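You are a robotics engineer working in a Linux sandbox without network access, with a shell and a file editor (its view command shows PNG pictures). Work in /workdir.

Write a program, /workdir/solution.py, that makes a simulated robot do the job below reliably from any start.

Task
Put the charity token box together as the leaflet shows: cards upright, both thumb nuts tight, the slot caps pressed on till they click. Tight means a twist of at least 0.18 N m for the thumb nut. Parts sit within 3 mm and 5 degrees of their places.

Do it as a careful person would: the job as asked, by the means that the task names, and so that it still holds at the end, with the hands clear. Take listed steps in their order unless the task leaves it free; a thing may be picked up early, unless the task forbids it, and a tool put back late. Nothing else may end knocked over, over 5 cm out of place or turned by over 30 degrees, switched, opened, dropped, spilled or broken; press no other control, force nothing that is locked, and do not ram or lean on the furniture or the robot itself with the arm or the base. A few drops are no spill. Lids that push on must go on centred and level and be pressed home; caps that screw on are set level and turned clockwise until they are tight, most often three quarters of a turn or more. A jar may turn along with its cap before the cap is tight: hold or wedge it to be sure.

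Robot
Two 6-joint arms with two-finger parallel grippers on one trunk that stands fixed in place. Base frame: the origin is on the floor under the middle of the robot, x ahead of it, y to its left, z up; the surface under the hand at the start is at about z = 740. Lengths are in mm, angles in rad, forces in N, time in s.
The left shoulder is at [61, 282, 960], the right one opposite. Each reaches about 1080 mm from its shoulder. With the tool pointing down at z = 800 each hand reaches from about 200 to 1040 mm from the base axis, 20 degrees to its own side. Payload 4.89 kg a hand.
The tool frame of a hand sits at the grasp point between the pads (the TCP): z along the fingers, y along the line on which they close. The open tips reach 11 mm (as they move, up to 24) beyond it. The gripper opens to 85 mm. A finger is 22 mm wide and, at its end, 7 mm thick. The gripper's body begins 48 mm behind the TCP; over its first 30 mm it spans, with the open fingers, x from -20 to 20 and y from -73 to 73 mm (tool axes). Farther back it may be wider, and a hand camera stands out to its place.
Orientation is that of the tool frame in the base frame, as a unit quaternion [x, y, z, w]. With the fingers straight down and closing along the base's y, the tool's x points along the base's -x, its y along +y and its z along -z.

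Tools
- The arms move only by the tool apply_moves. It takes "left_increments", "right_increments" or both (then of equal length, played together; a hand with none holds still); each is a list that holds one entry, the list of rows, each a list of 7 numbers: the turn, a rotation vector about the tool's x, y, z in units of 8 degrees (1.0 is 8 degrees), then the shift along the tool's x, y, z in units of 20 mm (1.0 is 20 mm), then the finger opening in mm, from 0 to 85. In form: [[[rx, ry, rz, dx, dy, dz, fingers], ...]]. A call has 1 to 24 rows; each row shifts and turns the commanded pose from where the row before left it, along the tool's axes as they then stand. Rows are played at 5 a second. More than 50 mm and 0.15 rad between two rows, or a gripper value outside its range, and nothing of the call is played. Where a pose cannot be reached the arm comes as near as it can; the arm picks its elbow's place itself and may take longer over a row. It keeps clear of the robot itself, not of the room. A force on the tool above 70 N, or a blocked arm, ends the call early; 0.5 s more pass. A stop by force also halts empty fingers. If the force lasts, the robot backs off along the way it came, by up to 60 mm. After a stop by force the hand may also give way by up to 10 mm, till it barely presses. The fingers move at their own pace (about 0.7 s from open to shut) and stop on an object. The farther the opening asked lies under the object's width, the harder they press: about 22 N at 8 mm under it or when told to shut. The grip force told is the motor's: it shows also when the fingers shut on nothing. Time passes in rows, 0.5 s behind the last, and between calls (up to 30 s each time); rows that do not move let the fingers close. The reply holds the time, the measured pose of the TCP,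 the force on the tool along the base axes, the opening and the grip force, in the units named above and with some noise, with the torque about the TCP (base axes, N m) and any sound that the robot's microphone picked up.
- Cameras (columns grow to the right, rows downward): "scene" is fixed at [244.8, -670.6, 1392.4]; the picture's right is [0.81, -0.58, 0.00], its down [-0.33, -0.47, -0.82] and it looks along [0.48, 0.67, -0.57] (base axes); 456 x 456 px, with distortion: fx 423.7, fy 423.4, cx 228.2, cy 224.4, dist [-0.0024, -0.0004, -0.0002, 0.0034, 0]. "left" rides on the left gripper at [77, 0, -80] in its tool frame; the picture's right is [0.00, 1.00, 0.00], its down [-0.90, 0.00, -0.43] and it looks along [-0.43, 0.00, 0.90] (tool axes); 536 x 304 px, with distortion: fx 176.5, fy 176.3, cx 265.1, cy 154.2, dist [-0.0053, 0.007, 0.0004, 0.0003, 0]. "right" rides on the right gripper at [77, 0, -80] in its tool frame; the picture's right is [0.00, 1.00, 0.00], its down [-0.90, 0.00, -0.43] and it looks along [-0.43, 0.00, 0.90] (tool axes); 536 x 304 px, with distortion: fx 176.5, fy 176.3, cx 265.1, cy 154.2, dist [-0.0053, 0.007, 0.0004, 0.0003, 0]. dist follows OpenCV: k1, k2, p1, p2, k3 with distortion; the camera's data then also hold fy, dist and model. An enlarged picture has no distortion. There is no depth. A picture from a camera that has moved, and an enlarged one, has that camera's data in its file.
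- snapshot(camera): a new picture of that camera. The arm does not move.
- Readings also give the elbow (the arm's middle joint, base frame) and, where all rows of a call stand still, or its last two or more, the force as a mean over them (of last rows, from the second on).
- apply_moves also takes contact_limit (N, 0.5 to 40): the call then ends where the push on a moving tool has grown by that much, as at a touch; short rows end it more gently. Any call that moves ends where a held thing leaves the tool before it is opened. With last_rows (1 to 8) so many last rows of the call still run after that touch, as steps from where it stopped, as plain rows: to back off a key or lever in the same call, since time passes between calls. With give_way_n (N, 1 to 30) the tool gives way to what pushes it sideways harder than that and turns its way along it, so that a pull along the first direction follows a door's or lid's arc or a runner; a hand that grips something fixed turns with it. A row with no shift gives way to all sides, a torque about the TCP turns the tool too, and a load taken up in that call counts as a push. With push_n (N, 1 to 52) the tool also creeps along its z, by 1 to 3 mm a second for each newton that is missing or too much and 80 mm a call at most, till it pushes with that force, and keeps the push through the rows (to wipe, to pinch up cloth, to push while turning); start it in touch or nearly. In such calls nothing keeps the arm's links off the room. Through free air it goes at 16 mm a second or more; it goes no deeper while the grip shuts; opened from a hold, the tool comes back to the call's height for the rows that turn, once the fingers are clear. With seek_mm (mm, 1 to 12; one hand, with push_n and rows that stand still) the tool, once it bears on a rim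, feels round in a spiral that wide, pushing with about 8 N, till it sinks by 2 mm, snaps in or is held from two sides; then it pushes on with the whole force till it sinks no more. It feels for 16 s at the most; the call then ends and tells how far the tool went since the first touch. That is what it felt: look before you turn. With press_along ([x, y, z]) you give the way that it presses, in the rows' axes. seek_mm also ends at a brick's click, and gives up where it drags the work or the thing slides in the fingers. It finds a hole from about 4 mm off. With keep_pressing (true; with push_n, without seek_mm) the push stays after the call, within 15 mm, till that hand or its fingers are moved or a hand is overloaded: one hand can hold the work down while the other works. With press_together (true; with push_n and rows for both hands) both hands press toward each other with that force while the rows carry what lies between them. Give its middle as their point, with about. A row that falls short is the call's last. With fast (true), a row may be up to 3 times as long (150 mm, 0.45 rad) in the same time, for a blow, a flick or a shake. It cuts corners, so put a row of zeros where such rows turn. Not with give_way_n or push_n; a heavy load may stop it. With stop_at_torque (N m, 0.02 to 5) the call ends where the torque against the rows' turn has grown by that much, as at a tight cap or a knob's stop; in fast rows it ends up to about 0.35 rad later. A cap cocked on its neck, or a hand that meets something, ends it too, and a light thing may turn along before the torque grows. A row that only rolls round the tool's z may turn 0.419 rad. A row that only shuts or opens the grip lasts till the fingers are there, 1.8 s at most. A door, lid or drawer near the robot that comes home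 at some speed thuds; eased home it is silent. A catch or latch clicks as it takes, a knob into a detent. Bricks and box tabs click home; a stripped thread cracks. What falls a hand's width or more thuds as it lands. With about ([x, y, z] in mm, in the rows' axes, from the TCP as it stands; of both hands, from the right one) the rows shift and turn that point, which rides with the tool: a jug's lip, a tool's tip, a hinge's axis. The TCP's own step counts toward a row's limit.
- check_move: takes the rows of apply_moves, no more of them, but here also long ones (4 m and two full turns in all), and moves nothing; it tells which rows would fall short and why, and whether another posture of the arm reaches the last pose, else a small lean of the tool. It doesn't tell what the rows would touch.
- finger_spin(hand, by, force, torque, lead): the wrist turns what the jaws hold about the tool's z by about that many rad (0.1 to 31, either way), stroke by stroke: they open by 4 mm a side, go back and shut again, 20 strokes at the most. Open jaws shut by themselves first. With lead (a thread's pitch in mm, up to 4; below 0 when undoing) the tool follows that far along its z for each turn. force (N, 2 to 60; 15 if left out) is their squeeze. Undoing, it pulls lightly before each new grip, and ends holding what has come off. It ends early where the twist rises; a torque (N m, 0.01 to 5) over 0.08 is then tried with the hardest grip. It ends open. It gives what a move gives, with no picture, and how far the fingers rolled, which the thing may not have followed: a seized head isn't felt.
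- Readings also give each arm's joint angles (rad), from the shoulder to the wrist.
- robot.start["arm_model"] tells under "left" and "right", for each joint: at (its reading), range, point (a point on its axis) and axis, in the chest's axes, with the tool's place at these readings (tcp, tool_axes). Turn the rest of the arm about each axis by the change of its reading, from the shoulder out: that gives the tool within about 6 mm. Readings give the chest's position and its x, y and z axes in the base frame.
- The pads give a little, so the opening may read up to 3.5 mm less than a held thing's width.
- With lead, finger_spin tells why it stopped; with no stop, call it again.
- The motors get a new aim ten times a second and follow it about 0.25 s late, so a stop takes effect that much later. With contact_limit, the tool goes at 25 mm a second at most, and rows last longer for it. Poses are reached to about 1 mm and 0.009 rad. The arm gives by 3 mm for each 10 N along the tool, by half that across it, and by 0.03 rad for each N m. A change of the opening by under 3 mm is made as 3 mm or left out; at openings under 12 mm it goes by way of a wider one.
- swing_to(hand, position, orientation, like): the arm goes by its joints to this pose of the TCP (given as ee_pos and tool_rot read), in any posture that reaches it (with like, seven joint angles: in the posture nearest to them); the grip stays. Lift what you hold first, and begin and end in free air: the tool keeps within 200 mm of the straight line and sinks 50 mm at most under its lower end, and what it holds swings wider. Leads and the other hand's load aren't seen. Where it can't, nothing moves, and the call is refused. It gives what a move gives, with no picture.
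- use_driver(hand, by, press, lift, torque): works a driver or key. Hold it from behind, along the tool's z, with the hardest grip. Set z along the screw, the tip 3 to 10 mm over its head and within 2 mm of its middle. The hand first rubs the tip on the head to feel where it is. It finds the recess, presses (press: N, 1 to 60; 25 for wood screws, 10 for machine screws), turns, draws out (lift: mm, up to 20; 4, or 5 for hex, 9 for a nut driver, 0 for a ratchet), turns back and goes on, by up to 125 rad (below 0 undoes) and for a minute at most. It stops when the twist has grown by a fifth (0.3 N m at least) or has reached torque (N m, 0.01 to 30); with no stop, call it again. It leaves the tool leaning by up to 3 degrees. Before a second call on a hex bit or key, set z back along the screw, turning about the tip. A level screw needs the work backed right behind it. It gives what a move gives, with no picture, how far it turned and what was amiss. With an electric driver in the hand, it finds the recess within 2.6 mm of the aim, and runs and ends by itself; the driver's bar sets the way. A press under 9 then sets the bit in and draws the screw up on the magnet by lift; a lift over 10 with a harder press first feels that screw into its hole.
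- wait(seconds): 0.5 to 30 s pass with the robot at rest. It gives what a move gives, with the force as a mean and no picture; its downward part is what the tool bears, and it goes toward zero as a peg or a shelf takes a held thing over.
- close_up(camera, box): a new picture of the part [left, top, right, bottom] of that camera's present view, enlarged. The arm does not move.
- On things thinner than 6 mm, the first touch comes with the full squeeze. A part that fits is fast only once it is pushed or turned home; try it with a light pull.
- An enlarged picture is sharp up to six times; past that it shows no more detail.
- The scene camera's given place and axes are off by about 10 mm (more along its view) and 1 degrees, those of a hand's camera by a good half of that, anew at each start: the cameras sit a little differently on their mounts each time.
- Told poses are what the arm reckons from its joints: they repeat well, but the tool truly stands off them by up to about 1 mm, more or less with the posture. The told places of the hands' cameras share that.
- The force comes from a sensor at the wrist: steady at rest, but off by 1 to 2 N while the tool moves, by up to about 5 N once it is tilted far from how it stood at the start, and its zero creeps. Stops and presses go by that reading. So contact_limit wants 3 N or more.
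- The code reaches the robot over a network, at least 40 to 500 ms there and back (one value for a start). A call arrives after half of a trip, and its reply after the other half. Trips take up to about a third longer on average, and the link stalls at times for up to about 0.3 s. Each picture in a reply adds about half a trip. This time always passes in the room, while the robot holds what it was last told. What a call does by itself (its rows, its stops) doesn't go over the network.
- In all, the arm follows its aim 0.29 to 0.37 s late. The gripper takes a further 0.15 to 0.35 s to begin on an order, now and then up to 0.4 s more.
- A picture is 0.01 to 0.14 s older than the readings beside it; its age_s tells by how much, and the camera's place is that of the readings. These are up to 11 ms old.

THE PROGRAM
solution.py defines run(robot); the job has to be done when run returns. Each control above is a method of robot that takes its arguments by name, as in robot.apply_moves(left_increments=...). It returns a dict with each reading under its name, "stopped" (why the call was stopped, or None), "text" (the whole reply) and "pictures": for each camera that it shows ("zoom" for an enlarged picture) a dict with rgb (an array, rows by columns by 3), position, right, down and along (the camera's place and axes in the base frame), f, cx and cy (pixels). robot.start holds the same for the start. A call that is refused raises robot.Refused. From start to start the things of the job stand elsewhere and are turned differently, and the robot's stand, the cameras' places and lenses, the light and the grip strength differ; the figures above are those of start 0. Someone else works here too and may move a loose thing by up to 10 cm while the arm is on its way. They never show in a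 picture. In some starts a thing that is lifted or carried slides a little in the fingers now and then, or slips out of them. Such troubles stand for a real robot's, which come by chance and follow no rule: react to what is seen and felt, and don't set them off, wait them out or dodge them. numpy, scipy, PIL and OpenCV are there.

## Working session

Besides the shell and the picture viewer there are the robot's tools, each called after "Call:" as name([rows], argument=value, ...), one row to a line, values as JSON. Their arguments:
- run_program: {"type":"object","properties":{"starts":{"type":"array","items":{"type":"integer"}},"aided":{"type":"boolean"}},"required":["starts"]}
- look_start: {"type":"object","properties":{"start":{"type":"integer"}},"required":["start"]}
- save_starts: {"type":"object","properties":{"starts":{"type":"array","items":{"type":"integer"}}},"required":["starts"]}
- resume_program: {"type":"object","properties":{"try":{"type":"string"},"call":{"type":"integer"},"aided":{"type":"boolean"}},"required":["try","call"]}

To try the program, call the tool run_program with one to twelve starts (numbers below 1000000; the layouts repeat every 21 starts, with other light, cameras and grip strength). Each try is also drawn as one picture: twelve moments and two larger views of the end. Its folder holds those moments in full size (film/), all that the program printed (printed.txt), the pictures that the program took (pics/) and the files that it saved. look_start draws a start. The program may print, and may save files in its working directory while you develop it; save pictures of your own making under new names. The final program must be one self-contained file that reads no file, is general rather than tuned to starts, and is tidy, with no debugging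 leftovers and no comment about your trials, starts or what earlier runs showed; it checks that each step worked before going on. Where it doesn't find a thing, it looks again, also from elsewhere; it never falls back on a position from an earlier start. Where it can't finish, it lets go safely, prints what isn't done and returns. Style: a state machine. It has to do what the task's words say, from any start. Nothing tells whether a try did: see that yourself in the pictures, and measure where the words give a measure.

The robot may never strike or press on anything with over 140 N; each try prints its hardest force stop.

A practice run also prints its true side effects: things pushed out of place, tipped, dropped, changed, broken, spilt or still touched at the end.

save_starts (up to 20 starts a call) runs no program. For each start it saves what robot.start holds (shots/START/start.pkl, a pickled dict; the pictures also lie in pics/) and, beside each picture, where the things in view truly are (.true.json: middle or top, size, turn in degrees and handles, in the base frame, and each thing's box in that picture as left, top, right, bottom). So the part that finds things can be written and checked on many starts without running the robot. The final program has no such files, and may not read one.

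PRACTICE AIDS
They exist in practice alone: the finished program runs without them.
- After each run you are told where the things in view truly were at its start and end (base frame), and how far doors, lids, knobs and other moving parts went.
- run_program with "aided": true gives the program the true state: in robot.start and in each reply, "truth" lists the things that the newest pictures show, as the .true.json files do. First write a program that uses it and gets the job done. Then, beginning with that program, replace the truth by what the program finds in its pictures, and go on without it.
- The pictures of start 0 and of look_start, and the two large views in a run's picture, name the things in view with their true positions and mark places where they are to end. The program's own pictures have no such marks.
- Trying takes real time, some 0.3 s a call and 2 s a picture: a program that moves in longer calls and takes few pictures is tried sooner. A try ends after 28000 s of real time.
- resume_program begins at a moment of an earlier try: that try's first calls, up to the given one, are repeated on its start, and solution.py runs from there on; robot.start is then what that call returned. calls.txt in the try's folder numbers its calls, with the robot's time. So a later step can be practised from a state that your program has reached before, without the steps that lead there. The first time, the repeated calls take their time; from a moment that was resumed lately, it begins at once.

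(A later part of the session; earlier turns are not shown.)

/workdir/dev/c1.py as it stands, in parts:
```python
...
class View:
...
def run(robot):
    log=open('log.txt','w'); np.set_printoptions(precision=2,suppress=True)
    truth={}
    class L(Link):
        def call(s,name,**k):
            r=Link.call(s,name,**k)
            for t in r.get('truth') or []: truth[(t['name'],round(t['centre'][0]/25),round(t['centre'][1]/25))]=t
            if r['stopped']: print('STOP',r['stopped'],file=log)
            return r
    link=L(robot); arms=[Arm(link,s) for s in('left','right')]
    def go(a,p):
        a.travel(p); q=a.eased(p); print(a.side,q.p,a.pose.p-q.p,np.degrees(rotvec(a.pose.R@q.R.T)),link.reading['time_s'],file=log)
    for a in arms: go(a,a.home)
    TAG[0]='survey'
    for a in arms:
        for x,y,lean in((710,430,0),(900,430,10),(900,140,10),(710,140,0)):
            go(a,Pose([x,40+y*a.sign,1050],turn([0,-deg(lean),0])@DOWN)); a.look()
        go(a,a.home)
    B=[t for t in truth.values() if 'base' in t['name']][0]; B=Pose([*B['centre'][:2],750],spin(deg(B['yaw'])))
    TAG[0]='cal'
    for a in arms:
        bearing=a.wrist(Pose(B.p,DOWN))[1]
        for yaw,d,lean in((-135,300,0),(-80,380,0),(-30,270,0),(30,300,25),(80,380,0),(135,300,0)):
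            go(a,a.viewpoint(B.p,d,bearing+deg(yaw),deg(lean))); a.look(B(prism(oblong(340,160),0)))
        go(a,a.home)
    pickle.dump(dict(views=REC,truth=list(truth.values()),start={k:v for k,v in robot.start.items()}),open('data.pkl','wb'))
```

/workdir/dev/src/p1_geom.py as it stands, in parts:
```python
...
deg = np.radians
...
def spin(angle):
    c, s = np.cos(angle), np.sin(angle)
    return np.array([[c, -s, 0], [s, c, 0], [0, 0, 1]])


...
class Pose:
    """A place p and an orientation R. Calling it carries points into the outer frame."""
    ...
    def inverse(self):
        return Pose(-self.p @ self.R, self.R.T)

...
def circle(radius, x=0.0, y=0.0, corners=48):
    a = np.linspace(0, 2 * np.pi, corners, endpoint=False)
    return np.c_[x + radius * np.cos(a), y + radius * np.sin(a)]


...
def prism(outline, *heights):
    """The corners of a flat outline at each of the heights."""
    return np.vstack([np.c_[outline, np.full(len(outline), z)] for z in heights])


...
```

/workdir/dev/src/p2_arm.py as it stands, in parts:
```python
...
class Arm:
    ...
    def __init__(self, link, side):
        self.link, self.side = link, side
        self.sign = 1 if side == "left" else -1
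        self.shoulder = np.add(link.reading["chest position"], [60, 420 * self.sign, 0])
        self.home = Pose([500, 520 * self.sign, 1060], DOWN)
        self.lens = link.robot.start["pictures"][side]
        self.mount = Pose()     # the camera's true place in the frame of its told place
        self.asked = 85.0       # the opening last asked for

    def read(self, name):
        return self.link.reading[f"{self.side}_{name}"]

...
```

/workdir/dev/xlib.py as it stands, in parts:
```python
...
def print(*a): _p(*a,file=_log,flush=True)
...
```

View /workdir/view/a.png

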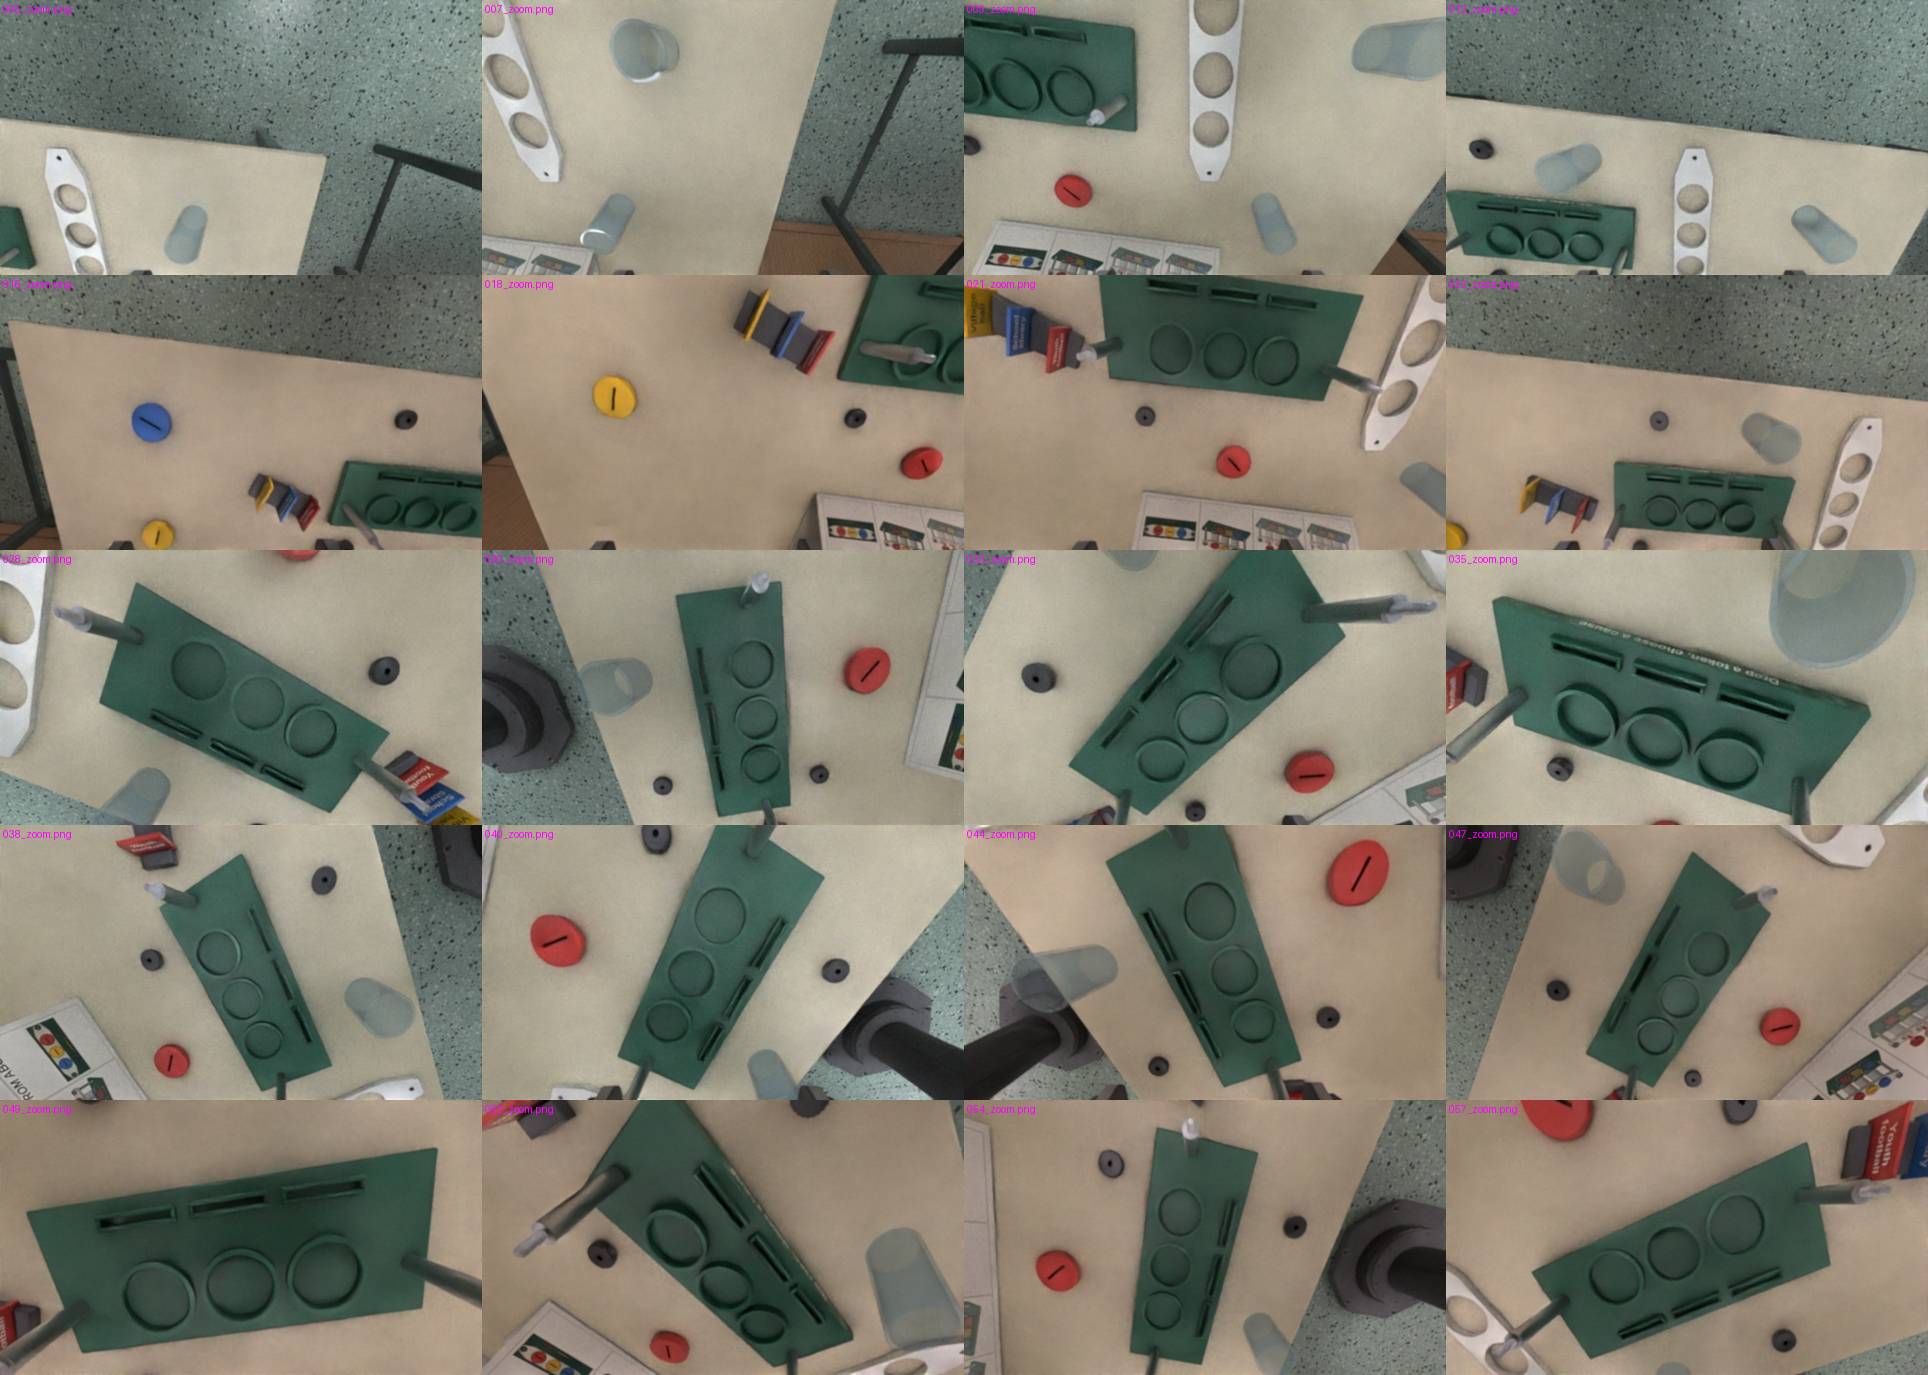

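```bash
cd /workdir; sed -i 's/((710,430,0),(900,430,10),(900,140,10),(710,140,0))/((730,430,0),(900,430,10),(900,140,10),(730,140,0))/' dev/c1.py; cat dev/src/p1_geom.py dev/src/p2_arm.py dev/c1.py > solution.py
```

```text
(no output)
```

Call:
run_program(starts=[25,26,29,33,40,34], aided=true)

```text
start 25: the program ran to its end; ended at 82 s after 46 calls; force stops 0; side effects: none; picture: runs/014_start25/film.png
truly, at the start (base frame, mm): token tube middle [648.0, 85.0, 791.0], turned -109.0 degrees; token tube middle [689.0, 266.0, 791.0], turned -135.0 degrees; token tube middle [797.0, 236.0, 791.0], turned -161.0 degrees; top plate middle [918.0, 73.0, 746.0], turned -81.0 degrees; blue cause card middle [912.0, -317.0, 770.0], turned -7.0 degrees; yellow cause card middle [907.0, -359.0, 770.0], turned -7.0 degrees; red cause card middle [917.0, -275.0, 770.0], turned -7.0 degrees; thumb nut middle [911.0, -476.0, 748.0], turned -30.0 degrees; thumb nut middle [668.0, -41.0, 748.0], turned -98.0 degrees; blue slot cap middle [815.0, -324.0, 749.0], turned -75.0 degrees; yellow slot cap middle [655.0, -358.0, 749.0], turned -92.0 degrees; red slot cap middle [821.0, -431.0, 749.0], turned 7.0 degrees; token box base middle [790.0, -33.0, 809.0], turned -89.0 degrees
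truly, at the end (base frame, mm): token tube middle [648.0, 85.0, 791.0], turned -109.0 degrees; token tube middle [689.0, 266.0, 791.0], turned -135.0 degrees; token tube middle [797.0, 236.0, 791.0], turned -161.0 degrees; top plate middle [918.0, 73.0, 746.0], turned -81.0 degrees; blue cause card middle [912.0, -317.0, 770.0], turned -7.0 degrees; yellow cause card middle [907.0, -359.0, 770.0], turned -7.0 degrees; red cause card middle [917.0, -275.0, 770.0], turned -7.0 degrees; thumb nut middle [911.0, -476.0, 748.0], turned -30.0 degrees; thumb nut middle [668.0, -41.0, 748.0], turned -98.0 degrees; blue slot cap middle [815.0, -324.0, 749.0], turned -75.0 degrees; yellow slot cap middle [655.0, -358.0, 749.0], turned -92.0 degrees; red slot cap middle [821.0, -431.0, 749.0], turned 7.0 degrees

start 26: the program ran to its end; ended at 88 s after 47 calls; force stops 0; side effects: none; picture: runs/014_start26/film.png
truly, at the start (base frame, mm): token tube middle [696.0, 596.0, 791.0], turned 10.0 degrees; token tube middle [956.0, 370.0, 791.0], turned -82.0 degrees; token tube middle [942.0, 530.0, 791.0], turned 179.0 degrees; top plate middle [688.0, 341.0, 746.0], turned 91.0 degrees; blue cause card middle [859.0, -71.0, 770.0], turned 2.0 degrees; yellow cause card middle [861.0, -113.0, 770.0], turned 2.0 degrees; red cause card middle [858.0, -29.0, 770.0], turned 2.0 degrees; thumb nut middle [767.0, -5.0, 748.0], turned 154.0 degrees; thumb nut middle [961.0, 302.0, 748.0], turned 128.0 degrees; blue slot cap middle [780.0, -239.0, 749.0], turned -34.0 degrees; yellow slot cap middle [1039.0, -167.0, 749.0], turned 121.0 degrees; red slot cap middle [981.0, 102.0, 749.0], turned -35.0 degrees; token box base middle [831.0, 208.0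, 809.0], turned -85.0 degrees; card rack middle [859.0, -71.0, 748.0], turned -88.0 degrees
truly, at the end (base frame, mm): token tube middle [696.0, 596.0, 791.0], turned 10.0 degrees; token tube middle [956.0, 370.0, 791.0], turned -82.0 degrees; token tube middle [942.0, 530.0, 791.0], turned 179.0 degrees; top plate middle [688.0, 341.0, 746.0], turned 91.0 degrees; blue cause card middle [859.0, -71.0, 770.0], turned 2.0 degrees; yellow cause card middle [861.0, -113.0, 770.0], turned 2.0 degrees; red cause card middle [858.0, -29.0, 770.0], turned 2.0 degrees; thumb nut middle [767.0, -5.0, 748.0], turned 154.0 degrees; thumb nut middle [961.0, 302.0, 748.0], turned 128.0 degrees; blue slot cap middle [780.0, -239.0, 749.0], turned -34.0 degrees; yellow slot cap middle [1039.0, -167.0, 749.0], turned 121.0 degrees; red slot cap middle [981.0, 102.0, 749.0], turned -35.0 degrees

start 29: the program ran to its end; ended at 79 s after 46 calls; force stops 0; side effects: none; picture: runs/014_start29/film.png
truly, at the start (base frame, mm): token tube middle [783.0, 412.0, 791.0], turned -104.0 degrees; token tube middle [1061.0, 413.0, 791.0], turned 2.0 degrees; token tube middle [901.0, 452.0, 791.0], turned 162.0 degrees; top plate middle [866.0, 303.0, 746.0], turned 1.0 degrees; blue cause card middle [892.0, -200.0, 770.0], turned 18.0 degrees; yellow cause card middle [905.0, -240.0, 770.0], turned 18.0 degrees; red cause card middle [879.0, -160.0, 770.0], turned 18.0 degrees; thumb nut middle [991.0, -61.0, 748.0], turned -173.0 degrees; thumb nut middle [1034.0, 106.0, 748.0], turned 162.0 degrees; blue slot cap middle [730.0, -264.0, 749.0], turned 59.0 degrees; yellow slot cap middle [904.0, -349.0, 749.0], turned 103.0 degrees; red slot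 cap middle [693.0, -133.0, 749.0], turned 170.0 degrees; card rack middle [892.0, -200.0, 748.0], turned -72.0 degrees; token box base middle [856.0, 95.0, 809.0], turned -93.0 degrees
truly, at the end (base frame, mm): token tube middle [783.0, 412.0, 791.0], turned -104.0 degrees; token tube middle [1061.0, 413.0, 791.0], turned 2.0 degrees; token tube middle [901.0, 452.0, 791.0], turned 162.0 degrees; top plate middle [866.0, 303.0, 746.0], turned 1.0 degrees; blue cause card middle [892.0, -200.0, 770.0], turned 18.0 degrees; yellow cause card middle [905.0, -240.0, 770.0], turned 18.0 degrees; red cause card middle [879.0, -160.0, 770.0], turned 18.0 degrees; thumb nut middle [991.0, -61.0, 748.0], turned -173.0 degrees; thumb nut middle [1034.0, 106.0, 748.0], turned 162.0 degrees; blue slot cap middle [730.0, -264.0, 749.0], turned 59.0 degrees; yellow slot cap middle [904.0, -349.0, 749.0], turned 103.0 degrees; red slot cap middle [693.0, -133.0, 749.0], turned 170.0 degrees

start 33: the program ran to its end; ended at 77 s after 46 calls; force stops 0; side effects: none; picture: runs/014_start33/film.png
truly, at the start (base frame, mm): token tube middle [672.0, 76.0, 791.0], turned 12.0 degrees; token tube middle [927.0, 124.0, 791.0], turned 22.0 degrees; token tube middle [868.0, 242.0, 791.0], turned -167.0 degrees; top plate middle [672.0, 288.0, 746.0], turned 98.0 degrees; blue cause card middle [752.0, -255.0, 770.0], turned 17.0 degrees; yellow cause card middle [764.0, -295.0, 770.0], turned 17.0 degrees; red cause card middle [740.0, -214.0, 770.0], turned 17.0 degrees; thumb nut middle [897.0, -111.0, 748.0], turned 41.0 degrees; thumb nut middle [626.0, -80.0, 748.0], turned 146.0 degrees; blue slot cap middle [927.0, -424.0, 749.0],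 turned -71.0 degrees; yellow slot cap middle [614.0, -173.0, 749.0], turned 90.0 degrees; red slot cap middle [607.0, -301.0, 749.0], turned 151.0 degrees; token box base middle [789.0, -15.0, 809.0], turned -97.0 degrees; card rack middle [752.0, -255.0, 748.0], turned -73.0 degrees
truly, at the end (base frame, mm): token tube middle [672.0, 76.0, 791.0], turned 12.0 degrees; token tube middle [927.0, 124.0, 791.0], turned 22.0 degrees; token tube middle [868.0, 242.0, 791.0], turned -167.0 degrees; top plate middle [672.0, 288.0, 746.0], turned 98.0 degrees; blue cause card middle [752.0, -255.0, 770.0], turned 17.0 degrees; yellow cause card middle [764.0, -295.0, 770.0], turned 17.0 degrees; red cause card middle [740.0, -214.0, 770.0], turned 17.0 degrees; thumb nut middle [897.0, -111.0, 748.0], turned 41.0 degrees; thumb nut middle [626.0, -80.0, 748.0], turned 146.0 degrees; blue slot cap middle [927.0, -424.0, 749.0], turned -71.0 degrees; yellow slot cap middle [614.0, -173.0, 749.0], turned 90.0 degrees; red slot cap middle [607.0, -301.0, 749.0], turned 151.0 degrees

start 40: the program ran to its end; ended at 91 s after 46 calls; force stops 0; side effects: none; picture: runs/014_start40/film.png
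truly, at the start (base frame, mm): token tube middle [714.0, 419.0, 791.0], turned -106.0 degrees; token tube middle [723.0, 252.0, 791.0], turned 159.0 degrees; token tube middle [902.0, 307.0, 791.0], turned 94.0 degrees; top plate middle [1008.0, 157.0, 746.0], turned -101.0 degrees; blue cause card middle [938.0, -193.0, 770.0], turned -8.0 degrees; yellow cause card middle [932.0, -234.0, 770.0], turned -8.0 degrees; red cause card middle [944.0, -151.0, 770.0], turned -8.0 degrees; thumb nut middle [638.0, -252.0, 748.0], turned -102.0 degrees; thumb nut middle [706.0, 19.0, 748.0], turned -86.0 degrees; blue slot cap middle [796.0, -328.0, 749.0], turned 41.0 degrees; yellow slot cap middle [850.0, -206.0, 749.0], turned 100.0 degrees; red slot cap middle [676.0, -174.0, 749.0], turned 35.0 degrees; card rack middle [938.0, -193.0, 748.0], turned -98.0 degrees; token box base middle [820.0, 59.0, 809.0], turned -96.0 degrees
truly, at the end (base frame, mm): token tube middle [714.0, 419.0, 791.0], turned -106.0 degrees; token tube middle [723.0, 252.0, 791.0], turned 159.0 degrees; token tube middle [902.0, 307.0, 791.0], turned 94.0 degrees; top plate middle [1008.0, 157.0, 746.0], turned -101.0 degrees; blue cause card middle [938.0, -193.0, 770.0], turned -8.0 degrees; yellow cause card middle [932.0, -234.0, 770.0], turned -8.0 degrees; red cause card middle [944.0, -151.0, 770.0], turned -8.0 degrees; thumb nut middle [638.0, -252.0, 748.0], turned -102.0 degrees; thumb nut middle [706.0, 19.0, 748.0], turned -86.0 degrees; blue slot cap middle [796.0, -328.0, 749.0], turned 41.0 degrees; yellow slot cap middle [850.0, -206.0, 749.0], turned 100.0 degrees; red slot cap middle [676.0, -174.0, 749.0], turned 35.0 degrees

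start 34: the program ran to its end; ended at 79 s after 46 calls; force stops 0; side effects: none; picture: runs/014_start34/film.png
truly, at the start (base frame, mm): token tube middle [630.0, 208.0, 791.0], turned -56.0 degrees; token tube middle [621.0, 369.0, 791.0], turned -124.0 degrees; token tube middle [731.0, 466.0, 791.0], turned 146.0 degrees; top plate middle [838.0, 337.0, 746.0], turned -7.0 degrees; blue cause card middle [890.0, -172.0, 770.0], turned 6.0 degrees; yellow cause card middle [895.0, -214.0, 770.0], turned 6.0 degrees; red cause card middle [885.0, -130.0, 770.0], turned 6.0 degrees; thumb nut middle [635.0, -145.0, 748.0], turned -144.0 degrees; thumb nut middle [950.0, -64.0, 748.0], turned 122.0 degrees; blue slot cap middle [659.0, -56.0, 749.0], turned 37.0 degrees; yellow slot cap middle [779.0, -351.0, 749.0], turned -178.0 degrees; red slot cap middle [863.0, -299.0, 749.0], turned -52.0 degrees; token box base middle [775.0, 85.0, 809.0], turned -89.0 degrees
truly, at the end (base frame, mm): token tube middle [630.0, 208.0, 791.0], turned -56.0 degrees; token tube middle [621.0, 369.0, 791.0], turned -124.0 degrees; token tube middle [731.0, 466.0, 791.0], turned 146.0 degrees; top plate middle [838.0, 337.0, 746.0], turned -7.0 degrees; blue cause card middle [890.0, -172.0, 770.0], turned 6.0 degrees; yellow cause card middle [895.0, -214.0, 770.0], turned 6.0 degrees; red cause card middle [885.0, -130.0, 770.0], turned 6.0 degrees; thumb nut middle [635.0, -145.0, 748.0], turned -144.0 degrees; thumb nut middle [950.0, -64.0, 748.0], turned 122.0 degrees; blue slot cap middle [659.0, -56.0, 749.0], turned 37.0 degrees; yellow slot cap middle [779.0, -351.0, 749.0], turned -178.0 degrees; red slot cap middle [863.0, -299.0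, 749.0], turned -52.0 degrees
```

```bash
cd /workdir; cat > dev/col.py <<'E'
import sys,glob,pickle; sys.path.insert(0,'.')
exec(open('dev/src/p1_geom.py').read())
np.set_printoptions(precision=2,suppress=True,linewidth=170)
for f in sorted(glob.glob('runs/01[34]*/data.pkl')):
    D=pickle.load(open(f,'rb'))
    for side in('left','right'):
        acc={};tabs=[]
        for v in D['views']:
            if v['side']!=side: continue
            p=v['pic']; C=Pose(p['position'],np.array([p['right'],p['down'],p['along']]).T); L=np.log(cv2.GaussianBlur(p['rgb'].astype(np.float32),(0,0),1)+6)
            def at(X):
                q=C.inverse()(X); uv=np.round(q[:,:2]/q[:,2:]*p['f']+[p['cx'],p['cy']]).astype(int); ok=(uv>=0).all(1)&(uv<[536,300]).all(1); return L[uv[ok,1],uv[ok,0]]
            g=np.mgrid[660:1080:10,-500:560:10].reshape(2,-1).T; T=np.median(at(np.c_[g,np.full(len(g),740)]),0); tabs.append(T)
            for t in D['truth']:
                n=t['name']; c=np.array(t['centre']); P=Pose([c[0],c[1],740],spin(deg(t['yaw'])))
                if 'cap' in n: X=prism(circle(14),19)
                elif 'nut' in n: X=prism(circle(4),12)
                elif 'tube' in n: X=prism(circle(10),30,50,70)
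                elif 'plate' in n: X=np.r_[prism(circle(6,110),12),prism(circle(6,-110),12)]
                elif 'base' in n: X=prism(circle(20,0,18),17)
                else: continue
                a=at(P(X))
                if len(a)>40: acc.setdefault(n.split()[0] if 'cap' in n else n.split()[-1],[]).append(np.median(a,0)-T)
        tabs=np.array(tabs); M=np.array([[1,-1,0],[0,-1,1],[1/3,1/3,1/3]]).T
        print(f[5:16],side[0],'tab',np.median(tabs@M,0),(tabs@M).std(0),' '.join(f"{k[:3]}{np.median(np.array(a)@M,0)}" for k,a in sorted(acc.items())).replace('  ',' ').replace('0.','.'))
E
python3 dev/col.py
```

```text
013_start17 l tab [ 0.1  -0.16  4.87] [0.01 0.01 0.09] bas[-.38 .03 -.75] blu[-.52 .65 -.27] nut[-.05 .16 -.94] pla[-.05 .13 .29] red[ .88 .08 -.54] tub[-.14 .1 -.21] yel[ .15 -1.05 -.22]
013_start17 r tab [ 0.1  -0.14  4.89] [0.01 0.01 0.11] bas[-.43 -.  -.84] blu[-.51 .62 -.47] nut[-.04 .14 -.89] pla[-.06 .13 .31] red[ .9  .08 -.6 ] tub[-.16 .1 -.2 ] yel[ .16 -.8 -.21]
013_start7/ l tab [ 0.03 -0.11  5.08] [0.   0.01 0.06] bas[-.37 .02 -.67] nut[-.06 .16 -.78] pla[-.05 .11 .21] red[ .86 .08 -.58] tub[-.12 .08 -.22]
013_start7/ r tab [ 0.12 -0.14  4.94] [0.02 0.01 0.13] bas[-.42 -.01 -.81] blu[-.47 .61 -.43] nut[-.05 .14 -.99] pla[-.05 .12 .31] red[ .84 .08 -.55] tub[-.15 .1 -.16] yel[ .16 -.9 -.26]
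014_start25 l tab [ 0.09 -0.12  4.8 ] [0.   0.01 0.06] bas[-.39 .02 -.83] nut[-.05 .17 -.72] pla[-.05 .12 .26] tub[-.13 .09 -.24]
014_start25 r tab [ 0.06 -0.1   5.03] [0.01 0.01 0.06] bas[-.41 .01 -.79] blu[-.48 .61 -.38] nut[-.04 .12 -.95] pla[-.05 .11 .28] red[ .9  .08 -.62] tub[-.15 .1 -.17] yel[ .16 -.96 -.27]
014_start26 l tab [ 0.09 -0.12  5.19] [0.   0.01 0.06] bas[-.4  .  -.83] nut[-.06 .14 -.82] pla[-.06 .11 .19] red[ .81 .07 -.49] tub[-.12 .08 -.21] yel[ .14 -.86 -.2 ]
014_start26 r tab [ 0.02 -0.09  5.18] [0.   0.01 0.07] bas[-.38 .01 -.77] blu[-.46 .57 -.38] nut[-.06 .14 -.95] pla[-.05 .11 .29] red[ .83 .07 -.5 ] tub[-.15 .1 -.26] yel[ .15 -.9 -.25]
014_start29 l tab [-0.01 -0.11  5.01] [0.   0.01 0.07] bas[-.37 .02 -.84] nut[-.04 .15 -1.01] pla[-.05 .12 .25] red[ .97 .06 -.61] tub[-.14 .1 -.21]
014_start29 r tab [ 0.08 -0.15  4.84] [0.01 0.01 0.07] bas[-.4  .  -.83] blu[-.48 .61 -.38] nut[-.03 .13 -.99] pla[-.05 .12 .32] red[ .92 .09 -.68] yel[ .16 -.81 -.23]
014_start33 l tab [ 0.1  -0.15  5.1 ] [0.   0.   0.08] bas[-.37 .01 -.78] nut[-.04 .14 -.76] pla[-.05 .11 .21] tub[-.12 .09 -.2 ] yel[ .13 -.76 .03]
014_start33 r tab [ 0.09 -0.14  5.11] [0.02 0.01 0.08] bas[-.41 -.  -.78] blu[-.44 .57 -.48] nut[-.03 .11 -.95] pla[-.06 .14 .25] red[ .85 .07 -.5 ] tub[-.13 .1 -.17] yel[ .16 -.91 -.22]
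014_start34 l tab [ 0.05 -0.13  5.1 ] [0.01 0.01 0.06] bas[-.4  .01 -.74] blu[-.53 .62 -.29] nut[-.06 .15 -.8 ] pla[-.05 .11 .2 ] tub[-.13 .08 -.24]
014_start34 r tab [ 0.03 -0.11  4.96] [0.01 0.01 0.08] bas[-.43 -.02 -.8 ] blu[-.54 .64 -.51] nut[-.05 .14 -.96] pla[-.04 .1  .22] red[ .82 .09 -.45] tub[-.15 .11 -.17] yel[ .16 -.91 -.23]
014_start40 l tab [ 0.01 -0.08  4.91] [0.   0.01 0.08] bas[-.38 .03 -.78] nut[-.01 .04 -.13] pla[-.04 .11 .22] tub[-.12 .09 -.21] yel[ .13 -.93 -.31]
014_start40 r tab [ 0.04 -0.09  5.01] [0.01 0.01 0.1 ] bas[-.43 .01 -.76] blu[-.49 .62 -.37] nut[-.05 .16 -.84] pla[-.04 .11 .19] red[ .94 .08 -.61] tub[-.14 .11 -.21] yel[ .15 -.82 -.16]
```

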